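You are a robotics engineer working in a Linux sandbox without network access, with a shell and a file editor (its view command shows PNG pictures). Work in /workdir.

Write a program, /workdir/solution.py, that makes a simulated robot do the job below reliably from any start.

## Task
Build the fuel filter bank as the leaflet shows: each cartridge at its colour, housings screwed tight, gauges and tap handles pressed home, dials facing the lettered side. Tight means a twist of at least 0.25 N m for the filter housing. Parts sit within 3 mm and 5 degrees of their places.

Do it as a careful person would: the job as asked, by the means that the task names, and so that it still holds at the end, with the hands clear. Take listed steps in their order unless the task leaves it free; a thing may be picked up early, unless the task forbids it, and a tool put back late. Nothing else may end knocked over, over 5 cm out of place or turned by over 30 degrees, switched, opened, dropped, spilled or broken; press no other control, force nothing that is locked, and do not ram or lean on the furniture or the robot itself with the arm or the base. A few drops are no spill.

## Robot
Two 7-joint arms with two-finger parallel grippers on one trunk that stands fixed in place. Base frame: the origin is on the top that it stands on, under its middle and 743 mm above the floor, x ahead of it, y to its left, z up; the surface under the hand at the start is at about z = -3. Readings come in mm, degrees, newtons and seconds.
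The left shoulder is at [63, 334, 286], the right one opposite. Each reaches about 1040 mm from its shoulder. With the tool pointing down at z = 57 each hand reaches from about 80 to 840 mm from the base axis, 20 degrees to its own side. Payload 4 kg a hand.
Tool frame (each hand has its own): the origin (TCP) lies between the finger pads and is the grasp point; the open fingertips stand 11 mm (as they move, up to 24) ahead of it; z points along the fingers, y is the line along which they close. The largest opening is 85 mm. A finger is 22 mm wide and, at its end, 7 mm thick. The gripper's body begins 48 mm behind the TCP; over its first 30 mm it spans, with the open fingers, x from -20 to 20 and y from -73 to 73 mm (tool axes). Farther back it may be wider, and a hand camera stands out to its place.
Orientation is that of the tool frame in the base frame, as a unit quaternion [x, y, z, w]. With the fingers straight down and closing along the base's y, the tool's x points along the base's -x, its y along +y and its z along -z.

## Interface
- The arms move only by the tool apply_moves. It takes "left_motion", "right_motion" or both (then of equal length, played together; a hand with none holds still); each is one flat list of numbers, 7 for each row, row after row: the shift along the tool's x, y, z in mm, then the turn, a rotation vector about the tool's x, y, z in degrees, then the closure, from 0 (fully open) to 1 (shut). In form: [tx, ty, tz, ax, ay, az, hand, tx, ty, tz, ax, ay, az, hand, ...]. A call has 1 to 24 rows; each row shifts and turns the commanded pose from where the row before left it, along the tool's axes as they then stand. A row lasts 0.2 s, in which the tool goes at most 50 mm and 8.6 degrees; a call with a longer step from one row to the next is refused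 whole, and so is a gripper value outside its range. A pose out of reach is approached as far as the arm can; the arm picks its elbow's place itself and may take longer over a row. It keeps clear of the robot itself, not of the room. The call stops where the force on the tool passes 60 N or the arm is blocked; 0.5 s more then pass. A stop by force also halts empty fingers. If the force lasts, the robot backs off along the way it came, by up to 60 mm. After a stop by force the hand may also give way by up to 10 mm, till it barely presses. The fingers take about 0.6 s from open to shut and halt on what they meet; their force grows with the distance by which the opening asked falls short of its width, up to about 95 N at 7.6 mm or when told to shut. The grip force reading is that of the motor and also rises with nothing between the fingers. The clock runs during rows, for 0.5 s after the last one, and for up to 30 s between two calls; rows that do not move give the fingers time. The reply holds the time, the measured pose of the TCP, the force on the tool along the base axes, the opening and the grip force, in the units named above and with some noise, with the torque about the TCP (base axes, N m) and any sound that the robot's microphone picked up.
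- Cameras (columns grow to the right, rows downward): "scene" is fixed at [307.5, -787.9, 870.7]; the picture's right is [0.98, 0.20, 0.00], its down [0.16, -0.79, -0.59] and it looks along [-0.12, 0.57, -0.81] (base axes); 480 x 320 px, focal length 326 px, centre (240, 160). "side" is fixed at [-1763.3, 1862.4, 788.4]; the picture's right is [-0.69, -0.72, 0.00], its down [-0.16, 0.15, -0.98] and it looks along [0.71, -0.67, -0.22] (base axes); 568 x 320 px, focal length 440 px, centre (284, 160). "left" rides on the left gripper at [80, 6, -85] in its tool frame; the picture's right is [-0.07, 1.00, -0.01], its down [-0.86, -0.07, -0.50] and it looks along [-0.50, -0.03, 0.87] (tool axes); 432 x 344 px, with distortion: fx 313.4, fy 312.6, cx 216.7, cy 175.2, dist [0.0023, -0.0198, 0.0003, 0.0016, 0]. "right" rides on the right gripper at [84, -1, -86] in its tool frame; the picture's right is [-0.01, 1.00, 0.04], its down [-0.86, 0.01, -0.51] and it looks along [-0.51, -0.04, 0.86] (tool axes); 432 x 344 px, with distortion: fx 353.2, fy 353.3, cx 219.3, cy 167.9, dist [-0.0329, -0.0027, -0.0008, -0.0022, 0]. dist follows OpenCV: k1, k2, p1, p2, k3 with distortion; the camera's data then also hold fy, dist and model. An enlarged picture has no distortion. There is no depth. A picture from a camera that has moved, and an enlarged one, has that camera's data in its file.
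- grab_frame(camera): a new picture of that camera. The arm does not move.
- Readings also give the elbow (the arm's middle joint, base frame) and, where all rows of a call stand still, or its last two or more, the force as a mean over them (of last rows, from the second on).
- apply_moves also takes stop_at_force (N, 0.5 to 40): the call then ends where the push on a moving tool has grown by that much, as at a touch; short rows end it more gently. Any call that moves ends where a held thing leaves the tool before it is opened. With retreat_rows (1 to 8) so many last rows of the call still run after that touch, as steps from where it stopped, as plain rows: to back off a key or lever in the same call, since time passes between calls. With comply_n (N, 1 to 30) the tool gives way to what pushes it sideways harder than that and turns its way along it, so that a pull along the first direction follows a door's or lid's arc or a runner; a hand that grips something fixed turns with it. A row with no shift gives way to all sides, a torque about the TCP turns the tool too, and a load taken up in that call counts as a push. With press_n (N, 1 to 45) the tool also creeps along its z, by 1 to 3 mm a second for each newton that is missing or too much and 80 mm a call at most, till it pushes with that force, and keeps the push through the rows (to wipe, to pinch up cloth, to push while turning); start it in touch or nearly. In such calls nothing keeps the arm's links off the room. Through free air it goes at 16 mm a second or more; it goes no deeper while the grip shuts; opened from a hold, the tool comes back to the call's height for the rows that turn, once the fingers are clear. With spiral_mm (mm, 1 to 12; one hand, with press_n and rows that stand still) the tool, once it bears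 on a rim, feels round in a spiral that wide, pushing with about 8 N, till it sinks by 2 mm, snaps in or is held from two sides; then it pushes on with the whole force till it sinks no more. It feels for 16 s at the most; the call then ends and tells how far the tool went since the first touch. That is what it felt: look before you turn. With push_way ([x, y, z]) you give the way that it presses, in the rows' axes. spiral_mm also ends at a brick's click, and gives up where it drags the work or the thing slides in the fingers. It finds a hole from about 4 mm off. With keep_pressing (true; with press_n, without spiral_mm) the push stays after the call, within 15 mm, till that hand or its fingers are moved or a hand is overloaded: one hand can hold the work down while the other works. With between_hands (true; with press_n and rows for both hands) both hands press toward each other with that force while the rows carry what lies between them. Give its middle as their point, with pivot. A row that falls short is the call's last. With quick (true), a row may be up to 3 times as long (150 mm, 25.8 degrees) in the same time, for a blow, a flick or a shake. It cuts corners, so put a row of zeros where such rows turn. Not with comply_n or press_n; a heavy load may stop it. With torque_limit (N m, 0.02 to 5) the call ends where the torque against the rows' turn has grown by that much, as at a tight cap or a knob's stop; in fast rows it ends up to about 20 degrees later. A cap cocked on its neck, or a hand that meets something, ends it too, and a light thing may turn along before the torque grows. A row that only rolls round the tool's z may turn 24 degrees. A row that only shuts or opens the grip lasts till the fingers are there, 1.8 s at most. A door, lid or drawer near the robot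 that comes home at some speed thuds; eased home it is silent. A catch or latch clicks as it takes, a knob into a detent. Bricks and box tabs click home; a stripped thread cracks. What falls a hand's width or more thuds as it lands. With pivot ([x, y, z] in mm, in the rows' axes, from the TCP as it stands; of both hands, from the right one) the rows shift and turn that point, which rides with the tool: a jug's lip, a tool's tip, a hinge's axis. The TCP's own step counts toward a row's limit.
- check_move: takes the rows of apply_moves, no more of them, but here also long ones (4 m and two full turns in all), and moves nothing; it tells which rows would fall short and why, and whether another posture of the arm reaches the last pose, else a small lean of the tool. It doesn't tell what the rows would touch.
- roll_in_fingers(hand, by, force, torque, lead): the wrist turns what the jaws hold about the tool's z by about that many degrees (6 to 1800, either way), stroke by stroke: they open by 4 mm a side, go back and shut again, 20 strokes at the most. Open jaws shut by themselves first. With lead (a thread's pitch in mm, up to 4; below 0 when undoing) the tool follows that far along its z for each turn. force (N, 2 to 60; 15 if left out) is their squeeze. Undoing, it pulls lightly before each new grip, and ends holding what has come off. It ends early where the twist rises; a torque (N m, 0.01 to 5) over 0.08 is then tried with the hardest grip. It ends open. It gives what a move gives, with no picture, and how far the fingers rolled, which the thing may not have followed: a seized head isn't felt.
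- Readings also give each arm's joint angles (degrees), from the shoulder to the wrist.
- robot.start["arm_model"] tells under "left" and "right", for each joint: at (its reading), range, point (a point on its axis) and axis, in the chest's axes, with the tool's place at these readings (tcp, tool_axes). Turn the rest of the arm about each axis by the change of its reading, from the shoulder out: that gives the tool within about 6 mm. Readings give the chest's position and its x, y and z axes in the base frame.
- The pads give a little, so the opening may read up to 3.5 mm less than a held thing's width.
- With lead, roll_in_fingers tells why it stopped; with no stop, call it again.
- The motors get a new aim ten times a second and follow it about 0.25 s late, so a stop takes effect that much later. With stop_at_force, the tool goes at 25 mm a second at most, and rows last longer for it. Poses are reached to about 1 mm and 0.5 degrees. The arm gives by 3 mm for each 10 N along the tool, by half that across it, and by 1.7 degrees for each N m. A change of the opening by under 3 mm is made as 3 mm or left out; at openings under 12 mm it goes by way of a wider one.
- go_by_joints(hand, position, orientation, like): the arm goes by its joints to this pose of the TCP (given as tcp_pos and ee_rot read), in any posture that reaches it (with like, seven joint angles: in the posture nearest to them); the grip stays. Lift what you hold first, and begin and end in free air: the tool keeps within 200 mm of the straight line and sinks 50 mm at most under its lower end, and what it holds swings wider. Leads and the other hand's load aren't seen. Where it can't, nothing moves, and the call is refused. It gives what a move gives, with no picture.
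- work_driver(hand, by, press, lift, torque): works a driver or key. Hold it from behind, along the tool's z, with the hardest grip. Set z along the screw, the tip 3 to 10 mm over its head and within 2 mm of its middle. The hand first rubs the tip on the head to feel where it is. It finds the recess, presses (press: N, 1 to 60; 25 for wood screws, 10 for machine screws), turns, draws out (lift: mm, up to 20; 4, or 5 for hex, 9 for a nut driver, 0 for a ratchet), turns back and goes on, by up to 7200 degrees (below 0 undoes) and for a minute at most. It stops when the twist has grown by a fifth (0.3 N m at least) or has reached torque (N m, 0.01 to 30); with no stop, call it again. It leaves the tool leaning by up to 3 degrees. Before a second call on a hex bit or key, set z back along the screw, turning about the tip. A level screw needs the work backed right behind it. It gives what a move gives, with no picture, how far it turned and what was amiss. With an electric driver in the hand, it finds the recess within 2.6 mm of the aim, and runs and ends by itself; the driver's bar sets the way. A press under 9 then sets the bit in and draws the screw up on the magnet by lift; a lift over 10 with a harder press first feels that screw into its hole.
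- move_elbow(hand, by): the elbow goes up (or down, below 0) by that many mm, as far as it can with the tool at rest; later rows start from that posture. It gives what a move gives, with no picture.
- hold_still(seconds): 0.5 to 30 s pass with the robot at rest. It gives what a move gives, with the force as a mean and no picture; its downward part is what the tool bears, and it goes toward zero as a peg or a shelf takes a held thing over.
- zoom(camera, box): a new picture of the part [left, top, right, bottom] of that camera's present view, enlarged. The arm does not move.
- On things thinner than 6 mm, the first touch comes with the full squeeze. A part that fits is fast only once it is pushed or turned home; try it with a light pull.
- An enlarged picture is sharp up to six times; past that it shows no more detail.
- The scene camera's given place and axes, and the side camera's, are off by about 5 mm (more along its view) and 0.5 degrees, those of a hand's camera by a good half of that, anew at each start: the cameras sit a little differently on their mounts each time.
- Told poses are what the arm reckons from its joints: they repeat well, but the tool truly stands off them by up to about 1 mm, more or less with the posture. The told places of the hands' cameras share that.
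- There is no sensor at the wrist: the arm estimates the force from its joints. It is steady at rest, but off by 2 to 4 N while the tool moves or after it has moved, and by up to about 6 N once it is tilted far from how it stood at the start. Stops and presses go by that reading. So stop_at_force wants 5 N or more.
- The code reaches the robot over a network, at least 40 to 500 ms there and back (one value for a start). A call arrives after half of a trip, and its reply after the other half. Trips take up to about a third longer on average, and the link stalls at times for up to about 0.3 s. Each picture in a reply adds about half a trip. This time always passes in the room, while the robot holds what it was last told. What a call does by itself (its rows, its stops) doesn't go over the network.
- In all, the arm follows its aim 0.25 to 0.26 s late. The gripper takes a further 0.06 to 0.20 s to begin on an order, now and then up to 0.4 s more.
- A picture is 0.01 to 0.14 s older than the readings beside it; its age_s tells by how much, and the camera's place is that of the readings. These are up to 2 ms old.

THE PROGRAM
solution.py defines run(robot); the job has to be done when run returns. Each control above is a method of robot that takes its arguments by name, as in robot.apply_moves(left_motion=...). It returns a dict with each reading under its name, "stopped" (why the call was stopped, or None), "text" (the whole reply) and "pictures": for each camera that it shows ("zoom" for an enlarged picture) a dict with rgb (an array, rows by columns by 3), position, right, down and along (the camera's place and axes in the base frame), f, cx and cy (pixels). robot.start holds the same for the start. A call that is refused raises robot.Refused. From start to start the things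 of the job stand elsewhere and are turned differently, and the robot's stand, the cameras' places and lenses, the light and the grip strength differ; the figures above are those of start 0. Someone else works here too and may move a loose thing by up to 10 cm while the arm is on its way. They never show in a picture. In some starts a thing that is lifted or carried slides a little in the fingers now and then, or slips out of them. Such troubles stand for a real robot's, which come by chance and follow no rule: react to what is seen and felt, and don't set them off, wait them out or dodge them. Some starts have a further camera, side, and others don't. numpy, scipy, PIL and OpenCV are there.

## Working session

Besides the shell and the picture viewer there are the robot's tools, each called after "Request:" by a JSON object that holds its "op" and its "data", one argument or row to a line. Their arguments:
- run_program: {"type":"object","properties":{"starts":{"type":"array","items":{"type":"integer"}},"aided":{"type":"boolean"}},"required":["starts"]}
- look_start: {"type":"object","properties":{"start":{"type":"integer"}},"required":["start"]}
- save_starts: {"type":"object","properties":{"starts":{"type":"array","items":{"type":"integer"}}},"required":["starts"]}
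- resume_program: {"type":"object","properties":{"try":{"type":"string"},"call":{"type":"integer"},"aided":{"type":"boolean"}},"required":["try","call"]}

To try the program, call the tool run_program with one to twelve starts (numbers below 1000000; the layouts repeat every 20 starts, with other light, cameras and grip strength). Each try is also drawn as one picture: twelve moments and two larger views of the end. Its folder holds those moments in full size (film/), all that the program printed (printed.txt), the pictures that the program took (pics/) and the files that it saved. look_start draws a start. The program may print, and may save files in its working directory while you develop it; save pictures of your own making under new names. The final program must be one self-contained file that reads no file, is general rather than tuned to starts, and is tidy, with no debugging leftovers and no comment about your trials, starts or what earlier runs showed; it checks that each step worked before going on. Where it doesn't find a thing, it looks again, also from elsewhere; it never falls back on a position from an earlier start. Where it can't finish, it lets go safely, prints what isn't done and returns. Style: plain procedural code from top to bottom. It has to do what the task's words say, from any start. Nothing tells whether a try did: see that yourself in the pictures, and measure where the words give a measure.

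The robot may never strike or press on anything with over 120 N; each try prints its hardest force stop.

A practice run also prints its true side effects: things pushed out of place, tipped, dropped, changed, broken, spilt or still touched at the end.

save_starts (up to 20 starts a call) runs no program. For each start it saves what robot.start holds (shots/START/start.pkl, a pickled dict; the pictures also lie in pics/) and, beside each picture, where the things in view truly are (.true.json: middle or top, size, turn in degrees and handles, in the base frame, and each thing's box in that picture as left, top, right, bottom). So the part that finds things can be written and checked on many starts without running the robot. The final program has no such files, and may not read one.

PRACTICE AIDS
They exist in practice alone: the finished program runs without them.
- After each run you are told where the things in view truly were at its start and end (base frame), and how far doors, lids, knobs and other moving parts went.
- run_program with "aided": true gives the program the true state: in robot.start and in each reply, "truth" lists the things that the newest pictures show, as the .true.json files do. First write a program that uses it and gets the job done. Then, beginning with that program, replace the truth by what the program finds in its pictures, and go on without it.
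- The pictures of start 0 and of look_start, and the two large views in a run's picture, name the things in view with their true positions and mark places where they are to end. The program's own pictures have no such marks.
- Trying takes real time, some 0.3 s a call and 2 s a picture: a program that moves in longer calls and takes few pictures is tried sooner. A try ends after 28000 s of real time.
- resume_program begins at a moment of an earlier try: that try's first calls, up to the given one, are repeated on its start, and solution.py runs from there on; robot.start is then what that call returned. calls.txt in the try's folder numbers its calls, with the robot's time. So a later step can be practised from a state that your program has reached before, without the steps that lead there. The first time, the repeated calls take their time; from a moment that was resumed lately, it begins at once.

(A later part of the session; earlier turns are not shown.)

```bash
cd /workdir && grep -n "^def " src/*.py
```

```text
src/p0_geom.py:23:def shift(x=0.0, y=0.0, z=0.0):
src/p0_geom.py:29:def turn(x=0.0, y=0.0, z=0.0):
src/p0_geom.py:36:def magnify(scale):
src/p0_geom.py:40:def turn_of(pose):
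src/p0_geom.py:45:def inv(pose):
src/p0_geom.py:49:def apply(pose, points):
src/p0_geom.py:53:def norm(vectors):
src/p0_geom.py:57:def unit(vectors):
src/p0_geom.py:61:def heading(vector):
src/p0_geom.py:65:def frame(origin, z, x):
src/p0_geom.py:74:def six(values):
src/p0_geom.py:78:def nudge(pose, values, about):
src/p0_geom.py:83:def apart(a, b):
src/p0_geom.py:88:def blend(a, b, share):
src/p0_geom.py:98:def block(centre, half, pose=np.eye(4)):
src/p0_geom.py:103:def lathe(profile, pose=np.eye(4)):
src/p0_geom.py:113:def rod(radius, low, high, pose=np.eye(4)):
src/p0_geom.py:117:def placed(shape, pose):
src/p0_geom.py:121:def scaled(shape, scale):
src/p0_geom.py:126:def corners_of(shape):
src/p0_geom.py:130:def distance(solid, points):
src/p0_geom.py:139:def hides(solid, points, eye, margin=0.0):
src/p1_shapes.py:5:def rounded_bar(centre, half, radius):
src/p1_shapes.py:67:def tip_reach(width):
src/p1_shapes.py:72:def hand_shape(width):
src/p1_shapes.py:85:def pad_edges():
src/p1_shapes.py:98:def skin(shape):
src/p1_shapes.py:113:def hand_skin(width):
src/p1_shapes.py:117:def clearance(points, solids, limit):
src/p1_shapes.py:127:def shape_of(part, pose=None):
src/p1_shapes.py:131:def obstacles(but=None):
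src/p2_fit.py:3:def make_view(hand, picture):
src/p2_fit.py:19:def eye_of(view):
src/p2_fit.py:23:def pixels(view, local):
src/p2_fit.py:28:def project(view, points):
src/p2_fit.py:32:def in_picture(view, uv, border=2):
src/p2_fit.py:36:def sample(image, uv):
src/p2_fit.py:40:def outline(shape, pose, view, screens):
src/p2_fit.py:78:def edge_strength(view, uv, normals):
src/p2_fit.py:85:def nearest_edges(view, uv, normals, reach):
src/p2_fit.py:96:def fit(terms, spread, reaches, guess=None):
src/p3_move.py:10:def forward(hand, angles):
src/p3_move.py:23:def within_limits(hand, angles, share=1.0):
src/p3_move.py:28:def reach_from(hand, angles, pose):
src/p3_move.py:41:def rough_postures(hand, pose):
src/p3_move.py:63:def link_points(hand, angles):
src/p3_move.py:69:def link(a, b):
src/p3_move.py:73:def arm_shape(hand, angles):
src/p3_move.py:80:def load_shape(hand):
src/p3_move.py:85:def arm_clearance(hand, angles, tool_points, solids, limit):
src/p3_move.py:92:def folds_onto_itself(hand, angles, gap=12):
src/p3_move.py:97:def posture_for(hand, poses, solids=()):
src/p3_move.py:127:def require(condition, trouble):
src/p3_move.py:132:def call(control, **arguments):
src/p3_move.py:142:def tool(hand):
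src/p3_move.py:148:def joints(hand):
src/p3_move.py:152:def opening(hand):
src/p3_move.py:156:def is_holding(hand):
src/p3_move.py:161:def play(hand, steps, **options):
src/p3_move.py:167:def set_opening(hand, width):
src/p3_move.py:174:def glide(hand, pose, pace=30.0, spin=7.0, **options):
src/p3_move.py:188:def glide_freely(hand, pose, pace=30.0, within=2.0):
src/p3_move.py:203:def settle(hand, pose):
src/p3_move.py:207:def feel_to(hand, pose, pace=5.0):
src/p3_move.py:212:def sunk(hand, depth):
src/p3_move.py:217:def press(hand, newtons, **options):
src/p3_move.py:225:def joint_steps(start, goal):
src/p3_move.py:229:def find_route(hand, goal, other_at=None):
src/p3_move.py:260:def go_leg(hand, goal, halvings=3):
src/p3_move.py:277:def swing(hand, goal):
src/p3_move.py:285:def follow(hand, route):
src/p3_move.py:295:def parkings(hand, firsts=(-50, -90, -10, -130, 30)):
src/p3_move.py:299:def make_room(hand, postures, wanted=80):
src/p3_move.py:313:def travel(hand, goal, then=()):
src/p3_move.py:326:def tool_in_camera(hand):
src/p3_move.py:330:def look(hand, points=None, margin=8.0):
src/p3_move.py:351:def screens_in(view, solids=()):
src/p3_move.py:362:def pause():
src/p3_move.py:366:def aim_camera(hand, target, away, leans=(0, 15, 30), spins=range(0, 360, 30), bearings=range(0, 360, 45)):
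src/p3_move.py:391:def slant(pose):
src/p4a_scan.py:22:def tint_of(view):
src/p4a_scan.py:27:def learn_grey(views):
src/p4a_scan.py:35:def prepare(view, screens=()):
src/p4a_scan.py:60:def tally(view, maps, layers, points):
src/p4a_scan.py:67:def paint_match(view, probes, pose, spots=np.zeros((1, 3))):
src/p4a_scan.py:72:def edge_match(view, shape, pose, spots=np.zeros((1, 3)), slack=0, count=200):
src/p4a_scan.py:83:def spots_under(view, uv, heights):
src/p4a_scan.py:90:def scan(view, shape, probes, rests, spots):
src/p4a_scan.py:110:def pooled(matches):
src/p4a_scan.py:115:def likeness(views, shape, probes, pose):
src/p4a_scan.py:121:def grid(xs, ys, z):
src/p4a_scan.py:125:def floor_under(points):
src/p4b_find.py:8:def showing(views, shape, pose, share):
src/p4b_find.py:12:def slide_to_fit(views, shape, pose, spread):
src/p4b_find.py:22:def find_fixture(name, views, plates, shape, probes, rests, spots, spread):
src/p4b_find.py:44:def find_bank(views):
src/p4b_find.py:55:def pad_term(view, error):
src/p4b_find.py:61:def calibrate_on_pads(views):
src/p4b_find.py:73:def calibrate(views, pad_views):
src/p4b_find.py:96:def surroundings(right, left):
src/p4b_find.py:102:def find_tray(views):
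src/p4b_find.py:110:def follow_tray(views):
src/p4b_find.py:118:def find_leaflet(views):
src/p4b_find.py:142:def height_of(kind):
src/p4b_find.py:146:def middle_of(part):
src/p4b_find.py:150:def sort_of(thing):
src/p4b_find.py:154:def swapped(part):
src/p4b_find.py:159:def resting_poses(kind, rare):
src/p4b_find.py:168:def probes_of(kind, colour, pose):
src/p4b_find.py:188:def beside(part):
src/p4b_find.py:195:def refine(part, views, spread, reaches, start=None):
src/p4b_find.py:206:def busy_pixels(view, paint, size):
src/p4b_find.py:214:def has_room(part):
src/p4b_find.py:222:def candidates(kind, colour, views, rare=False, near=None, within=1e4):
src/p4c_survey.py:18:def view_of(target, away, hands=None, points=None, margin=8.0, **angles):
src/p4c_survey.py:26:def sweep(xs, ys, away):
src/p4c_survey.py:30:def look_at_pads(hand):
src/p4c_survey.py:34:def survey_fixtures(views, xs, away):
src/p4c_survey.py:56:def confirm(part, views):
src/p4c_survey.py:86:def unhidden(part, view):
src/p4c_survey.py:93:def inspect(part):
src/p4c_survey.py:102:def find_dial(gauge):
src/p4c_survey.py:117:def loose_parts(seat=None):
src/p4c_survey.py:123:def forget(part):
src/p4c_survey.py:128:def vanished(views, but=None):
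src/p4c_survey.py:141:def missing_sorts():
src/p4c_survey.py:145:def take_stock(views, rare, near=None, within=1e4):
src/p4c_survey.py:167:def search():
src/p4c_survey.py:181:def read_labels():
src/p4c_survey.py:201:def survey():
src/p5_plan.py:32:def make_hold(point, width, spin, tilt, depth, slack):
src/p5_plan.py:39:def depth_for(drop, tilt):
src/p5_plan.py:44:def on_corner(tilt, width):
src/p5_plan.py:49:def ring_holds(slack):
src/p5_plan.py:57:def top_holds(kind, slack):
src/p5_plan.py:69:def side_holds(kind, slack, pose):
src/p5_plan.py:86:def pushing_holds(kind, width):
src/p5_plan.py:93:def hand_clearance(pose, hold, solids, limit=9.0):
src/p5_plan.py:104:def seat_plan(hand, part, hold):
src/p5_plan.py:126:def meeting_places(giver, part, hold, taken):
src/p5_plan.py:141:def handover_plan(giver, part, hold):
src/p5_plan.py:169:def equal_poses(part):
src/p5_plan.py:179:def pick_plan(part):
src/p6_hand.py:9:def held_pose(hand):
src/p6_hand.py:13:def present_hold(part):
src/p6_hand.py:17:def fit_in_hand(hand, own, aside=()):
src/p6_hand.py:51:def measure_in_hand(hand, also=np.zeros((0, 3)), doubtful=False):
src/p6_hand.py:73:def take(hand, part, hold):
src/p6_hand.py:94:def clings(hand, ring):
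src/p6_hand.py:105:def strip_off(hand, ring):
src/p6_hand.py:131:def let_go(hand, hold):
src/p6_hand.py:143:def wait_at(hand, angles, hold, then=()):
src/p6_hand.py:151:def pick_up(plan, wary):
src/p6_hand.py:172:def hand_over(giver):
src/p6_hand.py:194:def free_places(hand):
src/p6_hand.py:212:def put_down(hand):
src/p6_hand.py:233:def bring_over_seat(hand):
src/p6_hand.py:259:def lower(hand, goal, seat):
src/p6_hand.py:272:def insert(hand):
src/p6_hand.py:299:def off_seat(pose, seat):
src/p6_hand.py:303:def leave_on_seat(part):
src/p6_hand.py:308:def find_on_seat(part, view):
src/p6_hand.py:321:def check_seat(part):
src/p6_hand.py:334:def unseat(part):
src/p6_hand.py:352:def come_over(part, holds):
src/p6_hand.py:366:def wipe_boss(hand, goal, width):
src/p6_hand.py:375:def push_down(part, newtons, **wishes):
src/p6_hand.py:397:def roll(hand, hold, by, torque):
src/p6_hand.py:409:def wind(hand, hold, by, torque):
src/p6_hand.py:426:def screw_down(part, undo_first):
src/p6_hand.py:446:def secure(part):
src/p7_job.py:8:def list_seats():
src/p7_job.py:27:def free_hands():
src/p7_job.py:44:def best_pick(parts, seat):
src/p7_job.py:50:def rearrange(wanted):
src/p7_job.py:65:def fill(seat):
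src/p7_job.py:86:def build(seats):
src/p7_job.py:97:def stand_clear():
src/p7_job.py:107:def begin(robot):
src/p7_job.py:114:def run(robot):
```

```bash
cd /workdir && cat src/p6_hand.py
```

```text
# ---------------------------------------------------------------- picking up, handing over, putting down

# How much narrower than a part the fingers are told to be, which sets the force of the grip.
SQUEEZE = {"ring": 3, "tube": 3, "cartridge": 2.5, "plug": 4, "housing": 4, "handle": 8, "gauge": 8}


def held_pose(hand):
    return tool(hand) @ W["held"][hand]["in_hand"]


def present_hold(part):
    return dict(part["hold"], pose=inv(part["in_hand"]))


def fit_in_hand(hand, own, aside=()):
    """The held part's pose in the tool's frame, by the hand's own view and views from aside, and how well it fits."""
    part, pads = W["held"][hand], (0, 0, tip_reach(opening(hand)) - 6)
    shape = W["shapes"][part["kind"]]

    def pose_at(values):
        return nudge(part["in_hand"], values, pads)

    def seen_from(view, solids, screens=()):
        at = inv(eye_of(view)) @ tool(hand)
        return solids, view, lambda values: at @ shift(*values[6:]) @ pose_at(values), screens_in(view, screens)

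    terms = [(shape, own, lambda values: tool_in_camera(hand) @ pose_at(values),
              placed(own["fingers"], tool_in_camera(hand)))] + [seen_from(view, shape) for view in aside]
    if part["kind"] == "gauge" and part["hold"]["top"]:
        # Only the stem tells how far the round body has pivoted between the pads, so it counts double.
        terms += 2 * [seen_from(view, shape[:2], shape_of(part, held_pose(hand))[2:]) for view in aside]
    firm, slid = np.array([(1.5, 0.4, 2, 1, 3, 1, 0.4, 0.4, 0.4), (5, 0.4, 6, 1, 12, 1, 0.4, 0.4, 0.4)])
    if part["kind"] == "ring":
        firm[:4] = slid[:4] = 4, 0.6, 3, 8
    trials = [(firm, FINE, STILL, 0), (firm, WIDE, STILL, 0.03)]
    trials += [(slid, WIDE, (off, 0, ahead, 0, tilt, 0), 0.15)
               for tilt, ahead, off in itertools.product((0, 12, -12, 25, -25), (0, 5, 11, -5), (0, 6, -6))]
    best, pose = -1, None
    for spread, reaches, guess, handicap in trials:
        if best < 0.85 - handicap:
            values, shares = fit(terms, spread, reaches, (*guess, 0, 0, 0))
            if np.mean(shares) - handicap > best:
                best, pose = np.mean(shares) - handicap, pose_at(values)
                kept = values, shares
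    note("in hand", terms, *kept)
    return pose, best


def measure_in_hand(hand, also=np.zeros((0, 3)), doubtful=False):
    """Measures how the held part sits in the fingers; in doubt the other hand looks too.

    Returns the hand's own view, which also shows the further points.
    """
    part = W["held"][hand]
    pause()
    require(is_holding(hand), f"the {part['kind']} slipped out")
    corners = corners_of(shape_of(part, held_pose(hand)))
    view = look(hand, np.vstack([corners, also]), 16)
    pose, share = fit_in_hand(hand, view)
    if doubtful or share < 0.5 or norm((pose - part["in_hand"])[:3, 3]) > (8 if part["kind"] == "ring" else 3):
        aside = view_of(corners.mean(0), 280, points=corners, margin=20, leans=(60, 72, 48),
                        bearings=heading(tool(hand)[:3, 1]) + BOTH_SIDES)
        make_room(hand, [joints(hand)], 200)
        require(is_holding(hand), f"the {part['kind']} slipped out")
        pose, share = fit_in_hand(hand, view, aside)
    require(share > 0.42, f"the {part['kind']} is not clearly seen in the fingers")
    part["in_hand"] = pose
    return view


def take(hand, part, hold):
    """Closes in on a part from where the hand waits and grips it. Backs off again if that fails."""
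    waiting, goal = W["aim"][hand], part["pose"] @ hold["pose"]
    if not (feel_to(hand, goal @ shift(z=-30)) or feel_to(hand, goal)):
        settle(hand, goal)
    if apart(tool(hand), goal) < 2.5:
        if part["kind"] == "ring":
            feel_to(hand, shift(z=-2.2) @ W["aim"][hand], 1)
            glide(hand, sunk(hand, 0.4))
            log("ring depth", np.round(tool(hand)[:3, 3] - goal[:3, 3], 1))
        set_opening(hand, hold["width"] - SQUEEZE[part["kind"]])
        if is_holding(hand) and opening(hand) < hold["width"] + 3.5:
            part.update(hold=hold, in_hand=inv(tool(hand)) @ part["pose"])
            part["in_hand"][1, 3] = inv(hold["pose"])[1, 3]
            W["held"] = {hand: part, OTHER[hand]: None}
            return
        set_opening(hand, hold["open"])
    glide_freely(hand, waiting, 15)
    raise Setback(f"the {hand} hand missed the {part['kind']}")


def clings(hand, ring):
    """Whether a ring that was let go is seen to hang on the inner finger."""
    ring = dict(ring, pose=tool(hand) @ ring["in_hand"])
    pause()
    view = look(hand, corners_of(shape_of(ring)))
    _, share = refine(ring, [view], (1, 1, 2, 5, 2, 0.01), WIDE)
    note_part("clings", ring, view, _, share)
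    log("clings", round(share, 2), np.round(_[:3, 3] - ring["pose"][:3, 3], 1))
    return share > 0.55


def strip_off(hand, ring):
    """Gets a clinging ring off the finger by nudging it against a side of the bank, just above the bench."""
    if ring["done"]:
        ring["done"], ring["seat"]["part"] = False, None
    scale, grip = W["scale"], inv(ring["in_hand"])
    grip = turn(z=90 - heading(-ring["in_hand"][1, 3] * grip[:3, 1])) @ grip
    lying = [solid for part in loose_parts() if part is not ring for solid in shape_of(part)]
    points = np.vstack([hand_skin(round(opening(hand))), skin(shape_of(ring, ring["in_hand"]))])
    for x, spin in itertools.product((0, 38, -38, 76, -76, 114, -114), (0, 180)):
        place = W["bank"] @ turn(z=spin) @ shift(x * scale, 68 * scale, (7.5 - BANK_HEIGHT) * scale)
        way = [place @ shift(0, y, z) @ grip for y, z in ((4, APPROACH), (4, 0), (-12, 0), (-12, APPROACH))]
        if clearance(place[None, :3, 3], lying, 35) < 35 or clearance(apply(way[1], points), obstacles(ring), 1) < 1:
            continue
        angles = posture_for(hand, way)
        if angles is None:
            continue
        require(travel(hand, angles, way[1:]), f"the {hand} arm has no clear way")
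        if not feel_to(hand, way[1]):
            feel_to(hand, way[2], 2)
        glide_freely(hand, way[3], 15)
        ring.update(pose=place @ shift(z=-5), tried=[])
        if not clings(hand, ring):
            return
    forget(ring)


def let_go(hand, hold):
    """Opens the fingers and draws the hand back."""
    part, W["held"][hand], width = W["held"][hand], None, opening(hand)
    set_opening(hand, min(hold["open"], hold["width"] + 12))
    glide_freely(hand, tool(hand) @ shift(z=-APPROACH), 15)
    if part and part["kind"] == "ring":
        part["in_hand"][1, 3] += np.sign(part["in_hand"][1, 3]) * (opening(hand) - width) / 2
        if clings(hand, part):
            strip_off(hand, part)
            raise Setback("the ring clung to a finger")


def wait_at(hand, angles, hold, then=()):
    """Takes an empty hand to where it waits before a hold, and opens it for that hold."""
    set_opening(hand, min(opening(hand), hold["open"] - 8))
    require(travel(hand, angles, then), f"the {hand} arm has no clear way")
    set_opening(hand, hold["open"])
    pause()


def pick_up(plan, wary):
    """Picks a part up, after checking that it still lies there; if wary, that its neighbours do too."""
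    part, hand, hold = plan["part"], plan["hand"], plan["hold"]
    part["pose"] = plan["pose"]
    part["tried"].append(part["pose"] @ hold["pose"])
    wait_at(hand, plan["angles"], hold, part["tried"][-1:])
    views = [prepare(look(hand), W["leaflet"]), look(hand, corners_of(shape_of(part)))]
    if confirm(part, views) > 0.5:
        gone = vanished(views[:1], but=part) if wary else []
    else:
        gone = [part]
    for lost in gone:
        forget(lost)
    require(not gone, "a part is no longer where it was")
    gap = hand_clearance(part["pose"] @ hold["pose"], hold, beside(part))
    require(gap > -0.5 and apart(part["pose"], plan["pose"]) < 15, "a part lies otherwise than it seemed")
    take(hand, part, hold)
    glide_freely(hand, shift(z=LIFT) @ W["aim"][hand], 15)
    measure_in_hand(hand)


def hand_over(giver):
    """Lets the other hand take the held part by its top."""
    part, taker = W["held"][giver], OTHER[giver]
    for _ in range(3):
        hold = present_hold(part)
        plan = handover_plan(giver, part, hold)
        require(plan and travel(giver, plan["angles"][giver]), "the hands cannot meet")
        measure_in_hand(giver)
        if apart(hold["pose"], inv(part["in_hand"])) < 3:
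            break
    wait_at(taker, plan["angles"][taker], plan["hold"])
    require(is_holding(giver), f"the {part['kind']} slipped out")
    part["pose"] = held_pose(giver)
    pose, share = refine(part, [look(taker, corners_of(shape_of(part)))], (1, 1, 1, 1, 1, 1), WIDE)
    log("handover", round(share, 2), np.round(pose[:3, 3] - part["pose"][:3, 3], 1))
    if share > 0.5:
        part["pose"] = pose
    take(taker, part, plan["hold"])
    let_go(giver, hold)
    measure_in_hand(taker)


def free_places(hand):
    """Joint angles from which the held part can be lowered onto free bench; between the hands comes first."""
    part, solids = W["held"][hand], obstacles()
    rests = [poses[0] for poses, _ in resting_poses(part["kind"], rare=True)]
    rest = min(rests, key=lambda pose: slant(pose @ inv(part["in_hand"])))
    spots = grid(range(150, 520, 25), W["bank"][1, 3] + np.arange(-500, 501, 25), W["bench"])
    spots = [spot for spot in spots if clearance(spot[None], solids, 75) >= 75]
    for spot in sorted(spots, key=lambda spot: norm(spot[:2] - (380, W["bank"][1, 3] / 3)))[:40]:
        for spin in (0, 45, -45, 90, -90, 135, -135, 180):
            pose = turn(z=spin) @ rest
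            corners = corners_of(shape_of(part, pose))
            goal = shift(*spot - (*corners[:, :2].mean(0), corners[:, 2].min())) @ pose @ inv(part["in_hand"])
            if slant(goal) < 55 and hand_clearance(goal, part["hold"], solids) > 5:
                angles = posture_for(hand, [shift(z=APPROACH) @ goal, goal])
                if angles is not None:
                    yield angles


def put_down(hand):
    """Lowers the held part till it touches, on free bench if there is a way to some, and lets it go."""
    part = W["held"][hand]
    for angles in itertools.islice(free_places(hand), 4):
        if travel(hand, angles):
            break
    height = corners_of(shape_of(part, held_pose(hand)))[:, 2].min() - W["bench"]
    feel_to(hand, shift(z=-height - 2) @ W["aim"][hand])
    part.update(pose=held_pose(hand), tried=[])
    let_go(hand, part["hold"])


# ---------------------------------------------------------------- fitting a part

# The push, in N, that a part gets while it is still held, and how high above its seat it may then be.
FIRST_PUSH = {"plug": 45, "handle": 32, "gauge": 32}
ENTERED = {"ring": 3, "tube": 10, "cartridge": 55, "plug": 5, "housing": 8.6, "handle": 5, "gauge": 5}
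PUSH_OPENING = {"ring": 41, "cartridge": 19}
TIGHT, PITCH, STROKE = 0.5, 2.0, 45.0


def bring_over_seat(hand):
    """Carries the held part to above its seat. Returns the tool's pose at which the part would sit in the seat."""
    part = W["held"][hand]
    for _ in range(3):
        hold = present_hold(part)
        plan = seat_plan(hand, part, hold)
        require(plan and travel(hand, plan["angles"], [plan["goal"] @ hold["pose"]]), "there is no way to the seat")
        view = measure_in_hand(hand, corners_of(shape_of(part, plan["goal"])), doubtful=part["kind"] == "gauge")
        if apart(hold["pose"], inv(part["in_hand"])) < 3:
            break
    fitted = [other for other in W["parts"] if other["done"]]
    tubes = [p for p in fitted if p["kind"] == "tube" and off_seat(p["pose"], part["seat"]) < 5]
    marks = placed(scaled(BANK_EDGES, W["scale"]), W["bank"]) + [solid for p in fitted for solid in shape_of(p)]
    offset = np.zeros(3)
    for shape, screens, spread in [(marks, [], 0.7)] + [(shape_of(tube), beside(tube), 0.25) for tube in tubes]:
        term = (shape, view, lambda values: inv(eye_of(view)) @ shift(*offset + values),
                screens_in(view, placed(screens, shift(z=-1)) + shape_of(part, held_pose(hand))))
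        values, (share,) = fit([term], (spread, spread, spread / 3), FINE)
        note("seat", [term], values, [share])
        offset = offset + values * (share > 0.4)
    if part["kind"] == "cartridge" and share < 0.4:
        tubes[0]["seat"]["home"] = False
        raise Setback("its tube is not seen")
    return shift(*offset) @ plan["goal"] @ inv(part["in_hand"])


def lower(hand, goal, seat):
    """Moves down toward the goal, carefully through each mouth of the seat, till something stops the hand."""
    for mouth in seat["mouths"]:
        if feel_to(hand, shift(z=mouth + 3) @ goal):
            return
        settle(hand, shift(z=mouth + 3) @ goal)
        if feel_to(hand, shift(z=max(-9, seat["let_go"] - mouth - 3)) @ W["aim"][hand], 1.2):
            return
    if not seat["let_go"] and feel_to(hand, shift(z=-1) @ goal, 3) and tool(hand)[2, 3] > goal[2, 3] + 15:
        pause()
        feel_to(hand, shift(z=-1) @ goal, 1.5)


def insert(hand):
    """Sets the held part into its seat and lets it go."""
    part = W["held"][hand]
    kind, seat, W["snapped"] = part["kind"], part["seat"], False
    for _ in range(3):
        goal = bring_over_seat(hand)

        def height():
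            return tool(hand)[2, 3] - goal[2, 3] - seat["let_go"]

        lower(hand, goal, seat)
        log("lowered", kind, np.round(tool(hand)[:3, 3] - goal[:3, 3], 1))
        pause()
        if is_holding(hand) and kind != "ring" and height() < seat["mouths"][-1] + 2:
            if height() > seat["mouths"][-1] - (2.5 if kind in ("plug", "housing") else 5) * W["scale"]:
                press(hand, 12, spiral_mm=3)
            if kind in FIRST_PUSH or height() > ENTERED[kind] * W["scale"]:
                press(hand, FIRST_PUSH.get(kind, 6))
            log("pushed", kind, np.round(tool(hand)[:3, 3] - goal[:3, 3], 1))
        if height() < ENTERED[kind] * W["scale"] or not is_holding(hand):
            leave_on_seat(part)
            return let_go(hand, part["hold"])
        glide_freely(hand, shift(z=seat["mouths"][0] + WAITING) @ goal, 15)
        measure_in_hand(hand, doubtful=True)
    raise Setback(f"the {kind} does not go into its seat")


def off_seat(pose, seat):
    return norm((pose - seat["pose"])[:2, 3])


def leave_on_seat(part):
    part.update(pose=part["seat"]["pose"], done=True)
    part["seat"]["part"] = part


def find_on_seat(part, view):
    """The pose in which a view shows the part on its seat, or a little above it; or None."""
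    starts, tilt = [shift(z=up) for up in (0, 6)], 1
    if part["kind"] == "ring":
        starts, tilt = starts + [shift(z=7) @ turn(x, y) for x in (-8, 8) for y in (-8, 8)] + [shift(z=11)], 5
    results = [refine(part, [view], (0.7, 0.7, 3, tilt, tilt, 2), (12,) + FINE, part["pose"] @ start)
               for start in starts]
    pose, share = max(results, key=lambda result: result[1])
    note_part("on seat", part, view, pose, share)
    log("on seat", part["kind"], np.round(pose[:3, 3] - part["pose"][:3, 3], 1), np.round(turn_of(inv(part["pose"]) @ pose), 1), round(share, 2))
    return pose if share > 0.55 and off_seat(pose, part["seat"]) < 4 else None


def check_seat(part):
    """Where the part is seen on its seat, from where the nearest hand stands or else from two sides; or None."""
    corners = corners_of(shape_of(part))
    hand = min(HANDS, key=lambda hand: norm(tool(hand)[:3, 3] - middle_of(part)))
    pause()
    pose = find_on_seat(part, look(hand, corners, 15))
    for bearings in ((180, 135, 225), (0, 45, 315, 90, 270)):
        if pose is None:
            for view in view_of(middle_of(part), 320, points=corners, leans=(22, 12), bearings=bearings):
                pose = find_on_seat(part, view)
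    return pose


def unseat(part):
    """Notes that a part is not on its seat: it is loose if it is seen perched near the mouth, and else lost."""
    seat, views = part["seat"], []
    seat["part"] = None
    part.update(done=False, tried=[], pose=shift(z=seat["mouths"][0]) @ seat["pose"])
    for bearings in ((90, 135, 45), (270, 225, 315)):
        views += view_of(middle_of(part), 320, points=corners_of(shape_of(part)), margin=25, leans=(25, 15),
                         bearings=bearings)
    results = [refine(part, views, (4, 4, 3, 6, 6, 6), WIDE, shift(x, y, z) @ part["pose"])
               for x, y, z in itertools.product(range(-9, 10, 6), range(-9, 10, 6), (0, -6)) if views]
    pose, share = max(results, key=lambda result: result[1], default=(None, 0))
    log("perched", share)
    if share > 0.6:
        part["pose"] = pose
    else:
        forget(part)


def come_over(part, holds):
    """Brings a hand over a part that is on its seat. Returns the hand, the handiest of the holds and its pose."""
    options = []
    for hand, hold in itertools.product(HANDS, holds):
        plan = seat_plan(hand, part, hold)
        if plan:
            cost = plan["cost"] + 18 * abs(hold["tilt"]) + 0.1 * norm(tool(hand)[:3, 3] - middle_of(part))
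            options.append((cost, plan, hand, hold))
    require(options, f"no hand reaches the top of the {part['kind']}")
    _, plan, hand, hold = min(options, key=lambda option: option[0])
    wait_at(hand, plan["angles"], hold, [plan["goal"] @ hold["pose"]])
    return hand, hold, plan["goal"] @ hold["pose"]


def wipe_boss(hand, goal, width):
    """Wipes the fingertips outward over the top of a boss, which draws a ring off its rim."""
    set_opening(hand, width - 12)
    feel_to(hand, goal, 2)
    log("wipe", np.round(tool(hand)[:3, 3] - goal[:3, 3], 1))
    glide(hand, sunk(hand, 2.2))
    set_opening(hand, width)


def push_down(part, newtons, **wishes):
    """Pushes on a part's top with the fingertips. Returns how far above its seat the part is then felt to be."""
    width = PUSH_OPENING.get(part["kind"], 0) * W["scale"]
    hand, _, goal = come_over(part, [dict(hold, **wishes) for hold in pushing_holds(part["kind"], width)])
    if not feel_to(hand, shift(z=22 if width else 10) @ goal):
        if part["kind"] == "ring":
            wipe_boss(hand, goal, width)
        feel_to(hand, shift(z=-6) @ goal, 2)
    log("touched", part["kind"], np.round(tool(hand)[:3, 3] - goal[:3, 3], 1))
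    if newtons > 8 and tool(hand)[2, 3] > goal[2, 3] - 3:
        press(hand, min(newtons, 45))
        if newtons > 45:
            glide(hand, shift(z=0.3 * (45 - newtons)) @ W["aim"][hand], 0.5)
    height = tool(hand)[2, 3] - goal[2, 3]
    log("felt", part["kind"], np.round(tool(hand)[:3, 3] - goal[:3, 3], 1))
    if width:
        glide(hand, tool(hand))
        set_opening(hand, width + 14)
    glide_freely(hand, shift(z=height + APPROACH) @ goal, 15)
    return height


def roll(hand, hold, by, torque):
    """Turns a housing with an upright hand. Tells whether the twist rose to the torque."""
    for _ in range(4 if by > 0 else 1):
        stopped = call("roll_in_fingers", hand=hand, by=by, force=20 if by > 0 else 40, torque=torque,
                       lead=float(PITCH * np.sign(by)))["stopped"]
        if stopped:
            break
    W["aim"][hand], W["closure"][hand] = tool(hand), 1 - opening(hand) / FULL_OPENING
    set_opening(hand, hold["open"])
    return "torque asked for" in (stopped or "")


def wind(hand, hold, by, torque):
    """Turns a housing with a leaning hand, which swings round it in strokes. Tells whether the twist rose so far."""
    housing, way = W["aim"][hand] @ inv(hold["pose"]), np.sign(by)
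    for turned in np.arange(0, 1.5 * by, way * STROKE):
        level = shift(z=-PITCH * turned / 360) @ housing
        set_opening(hand, hold["open"])
        glide_freely(hand, level @ turn(z=way * STROKE / 2) @ hold["pose"])
        set_opening(hand, hold["width"] - 8)
        stopped = glide(hand, level @ shift(z=-way * 0.5) @ turn(z=-way * STROKE / 2) @ hold["pose"], spin=2,
                        torque_limit=torque)
        log("wind", turned, stopped, W["now"][hand + "_ft_torque"], W["now"][hand + "_ft_force"])
        if stopped:
            break
    set_opening(hand, hold["open"])
    return "torque" in (stopped or "")


def screw_down(part, undo_first):
    """Turns a housing that sits on its thread. Tells whether the twist rose to the tight torque."""
    holds = [hold for hold in top_holds("housing", 12) if hold["spin"] == 0 and abs(hold["tilt"]) <= 12]
    hand, hold, goal = come_over(part, holds)
    require(not feel_to(hand, shift(z=50) @ goal), "something is in the way above the housing")
    pause()
    pose = find_on_seat(part, look(hand, corners_of(shape_of(part)), 15))
    goal = shift(*((0, 0) if pose is None else (pose - part["pose"])[:2, 3]), 6.5) @ goal
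    require(not feel_to(hand, goal), "the fingers do not pass the housing")
    settle(hand, goal)
    twist = wind if hold["tilt"] else roll
    if undo_first:
        twist(hand, hold, -540, 0.9)
    set_opening(hand, hold["width"] - SQUEEZE["housing"])
    press(hand, 8)
    tight = twist(hand, hold, 1440, TIGHT)
    let_go(hand, hold)
    return tight


def secure(part):
    """Checks that a part is on its seat, and presses or screws it home."""
    kind = part["kind"]
    pose = check_seat(part)
    for spin in (0, 90, 45, 135) if kind in ("ring", "tube", "cartridge") else ():
        if pose is None or pose[2, 3] > part["pose"][2, 3] + 2:
            if pose is not None and kind == "ring":
                spin = heading(pose[:3, 2] @ part["pose"][:3, :3]) + 90
            push_down(part, 10, best_turn=spin)
            pose = check_seat(part)
    if pose is None:
        unseat(part)
        raise Setback(f"the {kind} is not on its seat")
    if kind == "housing":
        home = any(screw_down(part, undo_first) and push_down(part, 8) < 2 for undo_first in (False, True))
    elif kind in FIRST_PUSH:
        home = (push_down(part, 45) < 1.2 and (kind == "plug" or W["snapped"])) or push_down(part, 54) < 2
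    else:
        home = pose[2, 3] < part["pose"][2, 3] + 3
    require(home, f"the {kind} is not home")
    if kind == "gauge":
        find_dial(part)
        if apart(part["pose"], part["seat"]["pose"]) > 90:
            part["done"], part["seat"]["part"] = False, None
            raise Setback("the dial faces away from the lettered side")
```

```bash
cd /workdir && cat src/p7_job.py && cat src/p2_fit.py && sed -n 1,66p src/p1_shapes.py
```

```text
# ---------------------------------------------------------------- the job

ATTEMPTS = 10


def list_seats():
    """The seats in the leaflet's order. Mouths are the heights above a seat at which its part enters something."""
    scale, top = W["scale"], BOSS_HEIGHT + 65.5

    def seat(kind, at, height, mouths, colour=None):
        return {"kind": kind, "colour": colour, "part": None, "home": False, "attempts": 0,
                "mouths": [(mouth - height) * scale for mouth in mouths],
                "let_go": mouths[0] * scale - 5 if kind == "ring" else 0.0,
                "pose": W["bank"] @ shift(*at[:2, 3] * scale, height * scale)}

    return ([seat("ring", at, 0, [33]) for at in STATIONS]
            + [seat("tube", at, BOSS_HEIGHT, [33]) for at in STATIONS]
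            + [seat("cartridge", at, BOSS_HEIGHT, [top], colour) for at, colour in zip(STATIONS, W["labels"])]
            + [seat("plug", at, top - 11.2, [top]) for at in STATIONS]
            + [seat("housing", at, 3.6, [top + 4, BOSS_HEIGHT]) for at in STATIONS]
            + [seat("handle", at, TAP_HEIGHT, [22.8], colour) for at, colour in zip(TAPS, ("red", "green"))]
            + [seat("gauge", at, 2.0, [SOCKET_HEIGHT]) for at in SOCKETS])


def free_hands():
    """Puts down what a hand still holds, and notes where a part has slipped out."""
    for hand in HANDS:
        part = W["held"][hand]
        if part:
            pause()
            if is_holding(hand):
                put_down(hand)
                continue
            part["pose"] = held_pose(hand)
            W["held"][hand] = None
            if part["seat"] and off_seat(part["pose"], part["seat"]) < 8:
                leave_on_seat(part)
            else:
                forget(part)


def best_pick(parts, seat):
    for part in parts:
        part["seat"] = seat
    return min(filter(None, map(pick_plan, parts)), key=lambda plan: plan["cost"], default=None)


def rearrange(wanted):
    """Moves a wanted part, or else the nearest part that crowds one, to free bench."""
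    def nearness(part):
        return min(norm(middle_of(part) - middle_of(other)) for other in wanted)

    for part in wanted:
        if not inspect(part):
            return forget(part)
    for part in sorted(loose_parts(), key=nearness):
        plan = nearness(part) < 150 and best_pick([part], None)
        if plan:
            pick_up(plan, wary=False)
            return put_down(plan["hand"])


def fill(seat):
    """Makes one attempt to fit a part to a seat."""
    free_hands()
    if not seat["part"]:
        if W["lost_at"] or not loose_parts(seat):
            search()
        if not loose_parts(seat):
            seat["attempts"] = ATTEMPTS
            raise Setback("none is to be found")
        wanted = [part for part in loose_parts(seat) if off_seat(part["pose"], seat) < 25] or loose_parts(seat)
        plan = best_pick(wanted, seat)
        if not plan:
            return rearrange(wanted)
        pick_up(plan, wary=seat["attempts"] <= 2)
        if not plan["hold"]["top"]:
            hand_over(plan["hand"])
        insert(plan["hand"] if plan["hold"]["top"] else OTHER[plan["hand"]])
    secure(seat["part"])
    seat["home"] = True


def build(seats):
    """Always works on the first seat whose part is not home, trying anew after a setback. Returns the seats left."""
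    while (left := [seat for seat in seats if not seat["home"]]) and left[0]["attempts"] < ATTEMPTS:
        left[0]["attempts"] += 1
        try:
            fill(left[0])
        except Setback as trouble:
            print(f"Setback with a {left[0]['kind']}: {trouble}.")
    return left


def stand_clear():
    """Frees the hands and draws both arms back from the work."""
    try:
        free_hands()
        for hand in HANDS:
            any(travel(hand, parked) for parked in parkings(hand, (0, 30, -30)))
    except Setback as trouble:
        print(f"The hands could not be drawn back: {trouble}.")


def begin(robot):
    W.update(robot=robot, now=robot.start, bench=-3.0, scale=1.0, shapes=SHAPES, parts=[], lost_at=[], fixtures=[],
             tray=[], held=dict.fromkeys(HANDS), closure=dict.fromkeys(HANDS, 1.0), grey={}, snapped=False,
             lens_error=dict.fromkeys(HANDS, np.eye(4)), mounts={hand: [] for hand in HANDS})
    W["aim"] = {hand: tool(hand) for hand in HANDS}


def run(robot):
    begin(robot)
    try:
        survey()
    except Setback as trouble:
        print(f"Nothing is fitted: {trouble}.")
        return
    left = build(list_seats())
    stand_clear()
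    names = [" ".join(filter(None, sort_of(seat)[::-1])) for seat in left]
    print(f"Not done: {', '.join(names)}." if left else "The filter bank is built.")
# ---------------------------------------------------------------- fitting shapes to pictures

def make_view(hand, picture):
    """A picture without distortion, with its camera's told pose and its edges."""
    rgb = np.ascontiguousarray(picture["rgb"], np.uint8)
    f, cx, cy = picture["f"], picture["cx"] - 0.5, picture["cy"] - 0.5
    if "dist" in picture:
        lens = np.array([[f, 0, cx], [0, picture.get("fy", f), cy], [0, 0, 1]])
        plain = np.array([[f, 0, cx], [0, f, cy], [0, 0, 1]])
        maps = cv2.initUndistortRectifyMap(lens, np.array(picture["dist"], float), None, plain,
                                           rgb.shape[1::-1], cv2.CV_32FC1)
        rgb = cv2.remap(rgb, *maps, cv2.INTER_CUBIC, borderMode=cv2.BORDER_REPLICATE)
    tone = cv2.GaussianBlur(20 * np.sqrt(rgb.astype(np.float32) + 10), (0, 0), 0.9)
    return {"hand": hand, "rgb": rgb, "f": f, "centre": np.array([cx, cy]), "size": np.array(rgb.shape[1::-1]),
            "told": frame(picture["position"], picture["along"], picture["right"]),
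            "slopes": [cv2.Sobel(tone, cv2.CV_32F, *d) / 8 for d in ((1, 0), (0, 1))]}


def eye_of(view):
    return view["told"] @ W["lens_error"][view["hand"]]


def pixels(view, local):
    """Pixels of points given in the camera's frame."""
    return view["centre"] + view["f"] * local[..., :2] / np.maximum(local[..., 2:], 1)


def project(view, points):
    return pixels(view, apply(inv(eye_of(view)), points))


def in_picture(view, uv, border=2):
    return ((uv > border) & (uv < view["size"] - 1 - border)).all(-1)


def sample(image, uv):
    return cv2.remap(image, uv.astype(np.float32), None, cv2.INTER_LINEAR, borderMode=cv2.BORDER_REPLICATE)


def outline(shape, pose, view, screens):
    """Visible points along the outlines of a shape's solids, in the shape's frame, and their normals in the picture.

    The pose and the screens (solids that may hide the shape) are given in the camera's frame.
    """
    points, normals, owners = [], [], []
    for index, solid in enumerate(shape):
        corners = apply(solid["pose"], solid["corners"])
        local = apply(pose, corners)
        if local[:, 2].min() < 20:
            continue
        uv = pixels(view, local)
        first = cv2.convexHull(uv.astype(np.float32), returnPoints=False)[:, 0]
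        second = np.roll(first, -1)
        sides = uv[second] - uv[first]
        run_up = np.r_[0, np.cumsum(norm(sides))]
        along = np.arange(1.0, run_up[-1], np.clip(run_up[-1] / 120, 2, 8))
        side = np.searchsorted(run_up, along) - 1
        share = (along - run_up[side]) / norm(sides)[side]
        a, b = first[side], second[side]
        share = share * local[a, 2] / (share * local[a, 2] + (1 - share) * local[b, 2])
        points.append(corners[a] + share[:, None] * (corners[b] - corners[a]))
        normals.append(unit(sides[side])[:, ::-1] * (1, -1))
        owners.append(np.full(len(side), index))
    if not points:
        return np.zeros((0, 3)), np.zeros((0, 2))
    points, normals, owners = np.vstack(points), np.vstack(normals), np.concatenate(owners)
    keep = in_picture(view, pixels(view, apply(pose, points)))
    points, normals, owners = points[keep], normals[keep], owners[keep]
    keep, eye, local = np.ones(len(points), bool), inv(pose)[:3, 3], apply(pose, points)
    for index, solid in enumerate(shape):
        if solid["half"].min() > 0:
            keep &= (owners == index) | ~hides(solid, points, eye)
    for solid in screens:
        keep &= ~hides(solid, local, np.zeros(3))
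    return points[keep], normals[keep]


def edge_strength(view, uv, normals):
    """How strong an edge across each normal is at the pixels uv (points x trials x 2)."""
    dx, dy = (sample(slope, uv) for slope in view["slopes"])
    nx, ny = normals.astype(np.float32).T[:, :, None, None]
    return np.maximum(norm(dx * nx + dy * ny) - norm(dx * ny - dy * nx), 0) * in_picture(view, uv, 0)


def nearest_edges(view, uv, normals, reach):
    """For each outline point, the distance along its normal to the likeliest edge, and a weight from 0 to 1."""
    steps = np.arange(-reach - 1, reach + 1.1, 1.0)
    strength = edge_strength(view, uv[:, None] + normals[:, None] * steps[:, None], normals)
    before, here, after = strength[:, :-2], strength[:, 1:-1], strength[:, 2:]
    weight = (here >= before) * (here > after) * here ** 2 / (here ** 2 + 2.5 ** 2)
    best = np.arange(len(uv)), np.argmax(weight * here ** 0.25 * np.exp(-(steps[1:-1] / reach) ** 2), 1)
    bend = np.minimum(before[best] - 2 * here[best] + after[best], -1e-6)
    return steps[1:-1][best[1]] + np.clip((before[best] - after[best]) / (2 * bend), -0.5, 0.5), weight[best]


def fit(terms, spread, reaches, guess=None):
    """Finds the parameters that lay outlines on the edges of pictures.

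    A term is (shape, view, where, screens); where(parameters) gives the shape's pose in that camera's frame.
    spread is how far each parameter is expected to lie from zero, reaches are the search widths in pixels.
    Returns the parameters and, for each term, the share of its outline that lies on an edge.
    """
    spread = np.asarray(spread, float)
    values = np.zeros(len(spread)) if guess is None else np.array(guess, float)
    for reach in reaches:
        slopes, misses, weights, shares = [], [], [], []
        for shape, view, where, screens in terms:
            pose = where(values)
            points, normals = outline(shape, pose, view, screens)
            if len(points) < 8:
                shares.append(0.0)
                continue
            uv = pixels(view, apply(pose, points))
            miss, weight = nearest_edges(view, uv, normals, reach)
            moved = [pixels(view, apply(where(values + step), points)) - uv for step in np.diag(spread) * 1e-3]
            slopes.append((np.array(moved) * normals).sum(-1).T * 1e3)
            misses.append(miss)
            weights.append(weight)
            shares.append(float(np.mean((weight > 0.25) & (np.abs(miss) < 1.5))))
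        if not slopes:
            break
        slope, miss, weight = np.vstack(slopes), np.concatenate(misses), np.concatenate(weights)
        change = np.zeros(len(spread))
        for _ in range(6):
            trust = 0.2 * weight / (1 + ((miss - slope @ change) / (0.25 * reach)) ** 2)
            change = np.linalg.solve((slope.T * trust) @ slope + np.eye(len(spread)),
                                     (slope.T * trust) @ miss - values / spread)
        values = values + change * spread
    return values, shares


# ---------------------------------------------------------------- the things of the job, at scale 1
# A part's frame has its origin under its foot and z up, as it sits on the bank. The bank's frame lies in the
# middle of its top face, with x from IN to OUT and y away from the lettered side.

def rounded_bar(centre, half, radius):
    bar = block(centre, half)
    ways = unit(np.array([w for w in itertools.product((0, 1, 2), repeat=3) if max(w) == 2], float))
    bar["corners"] = np.vstack([(bar["half"] - radius + radius * ways) * side for side in np.sign(bar["corners"])])
    return bar


SHAPES = {
    "ring": [rod(24.5, 0, 3.6), lathe([(3.6, 19.85)])],
    "tube": [lathe([(0, 7.9), (0.8, 8.5), (64.7, 8.5), (65.5, 7.9)]), lathe([(65.5, 6.05)]), lathe([(0, 6.05)])],
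    "cartridge": [rod(16.35, 0, 65.5), lathe([(65.5, 8.9)]), lathe([(0, 8.9)])],
    "plug": [lathe([(0, 4.4), (2, 5.8), (11.2, 5.8)]), rod(15.3, 11.2, 14.9),
             lathe([(14.9, 7), (24.3, 7), (25.3, 6)])],
    "housing": [rod(24, 0, 16.2), rod(23.3, 16.2, 78.5), rod(24, 78.5, 91),
                lathe([(91, 23.3), (94.5, 23.3), (97.4, 22.1), (98.6, 19.2)])],
    "handle": [block((0, 0, 6.65), (7.5, 7.5, 6.65)), rounded_bar((0, 0, 19.1), (21.25, 7.25, 6), 3.45)],
    "gauge": [lathe([(0, 3.35), (2.05, 4.6), (13.7, 4.6)]), rod(7.9, 13.7, 23.3),
              lathe([(-9.1, 18.3), (-8.7, 19.45), (8.1, 19.45), (8.7, 18.85)], shift(z=41.7) @ turn(x=90))],
}

STATIONS = [shift(76.35 * i) for i in (-1, 0, 1)]
TAPS = [shift(133.2 * i, -24.2) for i in (-1, 1)]
SOCKETS = [shift(133.2 * i, 24.2) for i in (-1, 1)]
BANK_HEIGHT, BOSS_HEIGHT, TAP_HEIGHT, SOCKET_HEIGHT = 33.6, 14.1, 10.3, 14.9

BANK_PLATES = [block((0, 0, -31.5), (163.4, 54, 2.1)), block((0, 0, -0.5), (152.3, 43.5, 0.5))]
FITTINGS = (BANK_PLATES[:1]
            + [lathe([(BOSS_HEIGHT, 5.65), (31.6, 5.65), (33, 3.95)], at) for at in STATIONS]
            + [rod(9.75, 0, SOCKET_HEIGHT, at) for at in SOCKETS]
            + [rod(9.9, 0, TAP_HEIGHT, at) for at in TAPS]
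            + [block((0, 0, 16.55), (2.9, 2.9, 6.25), at) for at in TAPS])
BANK_EDGES = (FITTINGS + BANK_PLATES[1:]
              + [lathe([rim], at) for at in STATIONS for rim in ((BOSS_HEIGHT, 17.95), (33, 3.95))])
BANK = ([block((0, 0, -15), (152.3, 43.5, 15))] + FITTINGS + [rod(7, -176, 176, shift(z=-15) @ turn(y=90))]
        + [rod(19.2, 0, BOSS_HEIGHT, at) for at in STATIONS])

# The tray's frame lies in the middle of its top, with the ring rails toward -y.
TRAY_HEIGHT, RAIL_HEIGHT = 8.8, 7.9
TRAY = ([block((0, 0, -TRAY_HEIGHT / 2), (106.5, 116, TRAY_HEIGHT / 2))]
        + [rod(9.7, 0, 14.6, shift(70.7 * i, -26.2)) for i in (-1, 0, 1)]
        + [rod(9.5, 0, 16.6, shift(37.8 * i, 32.2)) for i in (-1, 1)]
        + [rod(5.7, 0, 17, shift(70.7 * i, 93.7)) for i in (-1, 0, 1)]
        + [block((70.7 * i + 11.5 * j, -85.7, RAIL_HEIGHT / 2), (2.6, 29.6, RAIL_HEIGHT / 2))
           for i in (-1, 0, 1) for j in (-1, 1)])

# The leaflet's frame lies on the bench under the middle of its lower edge, and it leans back toward +y.
LEAFLET = [block((0, 141, -1), (195, 141, 1), turn(x=60)), block((0, 141, -1), (225, 141, 1), turn(x=60)),
           block((0, 110, 50), (225, 50, 50))]

# The robot's fixed parts: the foot, bracket and pole of its head, and the columns of the arms.
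SHOULDERS = {"left": np.array([60.0, 330.0, 286.0]), "right": np.array([60.0, -330.0, 286.0])}
STAND = ([rod(57, -10, 90), block((-10, 0, 105), (100, 37, 27)),
          rod(27, 0, 1100, frame((3, 0, 105), (-0.22, -0.02, 1), (1, 0, 0)))]
         + [rod(57, -10, 335, shift(*at[:2])) for at in SHOULDERS.values()]
         + [block((*at[:2], -4), (54, 54, 8)) for at in SHOULDERS.values()])


# ---------------------------------------------------------------- the hand, in the tool's frame

FULL_OPENING = 85.2
```

```bash
cd /workdir && cat dev/t_ring.py dev/env.py dev/e7.py dev/mk.sh dev/final.py; ls runs | tail -40
```

```text
exec(open('/workdir/dev/env.py').read())
import time
rng=np.random.default_rng(0); seen=set()
for d in sorted(glob.glob('/workdir/runs/0[23][0246]_start*'),reverse=True):
    n=int(d.split('start')[1])%20
    if not os.path.exists(d+'/ck_0.pkl') or n in seen or n%2!=int(sys.argv[1]): continue
    seen.add(n); loadck(os.path.basename(d),0); out=[]; t=time.time()
    for seat in list_seats()[:3]:
        plan=best_pick(loose_parts(seat),seat)
        if not plan: out.append('NONE'); continue
        part,hold=plan['part'],plan['hold']; ok=0; pads=(0,0,18)
        for i in range(8):
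            p=nudge(hold['pose'],(0,0,-rng.uniform(0,2),0,0,rng.uniform(-15,15)),apply(hold['pose'],(-10.9,0,24)))
            p=nudge(p,(0,0,0,*unit(np.cross(UP,p[:3,1]))*rng.uniform(-8,8)),apply(p,(-10.9,0,24)))
            ok+=bool(seat_plan(plan['hand'],part,dict(hold,pose=p)))
        out.append(f"{plan['hand'][0]} c{plan['cost']:.0f} t{hold['tilt']} ok{ok}"); leave_on_seat(part)
    print(n,out,round(time.time()-t),flush=True)
import glob
for f in sorted(glob.glob('/workdir/src/p*.py'))+['/workdir/dev/dbg.py']: exec(compile(open(f).read(),f,'exec'))
def note(*a): pass
note_part=note
def loadview(f):
    v=L(f); tone = cv2.GaussianBlur(20 * np.sqrt(v['rgb'].astype(np.float32) + 10), (0, 0), 0.9)
    v['slopes']=[cv2.Sobel(tone, cv2.CV_32F, *d) / 8 for d in ((1, 0), (0, 1))]; v['size']=np.array(v['rgb'].shape[1::-1]); return v
class Rb: pass
def loadrun(r):
    d=glob.glob(f'/workdir/runs/{r}')[0]; robot=Rb(); robot.start=L(d+'/start.pkl'); W.clear()
    W.update(robot=robot,now=robot.start,bench=-3.,held={h:None for h in HANDS},closure={h:0. for h in HANDS},lens_error={h:np.eye(4) for h in HANDS},shapes=SHAPES,scale=1.,parts=[],fixtures=[])
    V=[loadview(f) for f in sorted(glob.glob(d+'/views/*.pkl'))]
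    W['mounts']={h:[inv(v['told'])@v['tool'] for v in V if v['hand']==h] for h in HANDS}
    return V
def log(*a): print('  LOG',*a) if os.environ.get('V') else None
def loadck(r,k):
    d=f'/workdir/runs/{r}'; robot=Rb(); robot.start=L(d+'/start.pkl'); W.clear(); W.update(L(f'{d}/ck_{k}.pkl')); W.update(robot=robot,now={**robot.start,**W.get('now0',{})})
    if 'floors' in W:
        W['bank_tops']=W['floors'][:2]; W['fixtures']=[s for s in W['fixtures'] if not any(s is t for t in W['tray'])]
_fill=fill; _run=run
def fill(seat):
    if seat['attempts']==1: W['k']=W.get('k',-1)+1; print('SEAT',W['k'],sort_of(seat),'wall',round(time.time()-T0)); checkpoint(str(W['k']))
    return _fill(seat)
def run(robot):
    global T0; T0=time.time()
    if os.path.exists('/workdir/dev/resume.txt') and robot.start['t']>1:
        d,k=open('/workdir/dev/resume.txt').read().split()
        W.update(L(f'/workdir/runs/{d}/ck_{k}.pkl')); st=L(f'/workdir/runs/{d}/start.pkl'); pickle.dump(st,open('start.pkl','wb'))
        W.update(robot=robot,now={**st,**robot.start},k=int(k)-1); robot.start=st
        seats=build(list_seats()[int(k):])
        stand_clear(); print('LEFT',len(seats))
    else:
        pickle.dump({k:v for k,v in robot.start.items()},open('start.pkl','wb')); _run(robot)
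    _print(''.join(l for l in open('log.txt') if l.startswith(('Setback','Not','The','No ','Look','LEFT'))), 'wall',round(time.time()-T0),'MB',__import__('resource').getrusage(0).ru_maxrss//1024)
#!/bin/bash
# mk.sh exp.py [fake]: builds solution.py from src + dev add-ons + experiment
cd /workdir
if [ "$2" = fake ]; then mkdir -p /tmp/f; (echo FAKE=1; cat src/p*.py dev/dbg.py dev/log.py dev/fake.py dev/seed0.py $1; echo 'run(Fake(0))') > /tmp/f/t.py; cd /tmp/f; python3 t.py
else cat src/p*.py dev/dbg.py dev/log.py dev/seed0.py $1 > solution.py; fi
# builds the tidy solution.py from src
import glob,re,sys
text="\n\n\n".join(open(f).read().strip("\n") for f in sorted(glob.glob('/workdir/src/p*.py')))+"\n"
text=text.replace('''        if shares:
            log("still"''','''        log("still"''').replace("                kept = values, shares\n","")
text="".join(l for l in text.splitlines(True) if not re.match(r'\s*(log|note|note_part)\(',l))
out=sys.argv[1] if len(sys.argv)>1 else '/workdir/solution.py'
open(out,'w').write(text); compile(text,out,'exec')
for i,l in enumerate(text.splitlines(),1):
    if len(l)>120: print(i,len(l),l)
print(len(text.splitlines()),'lines')
030_start59
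031_start45
032_start45
033_start52
033_start53
033_start54
033_start56
033_start57
033_start58
033_start64
033_start65
033_start71
034_start100
034_start101
034_start102
034_start103
034_start104
034_start105
034_start106
034_start107
035_start103
036_start52
037_start108
037_start109
037_start110
037_start111
037_start112
037_start113
037_start114
037_start115
038_start109
039_start109
040_start103
040_start106
040_start109
040_start111
040_start116
040_start117
040_start118
040_start119
```

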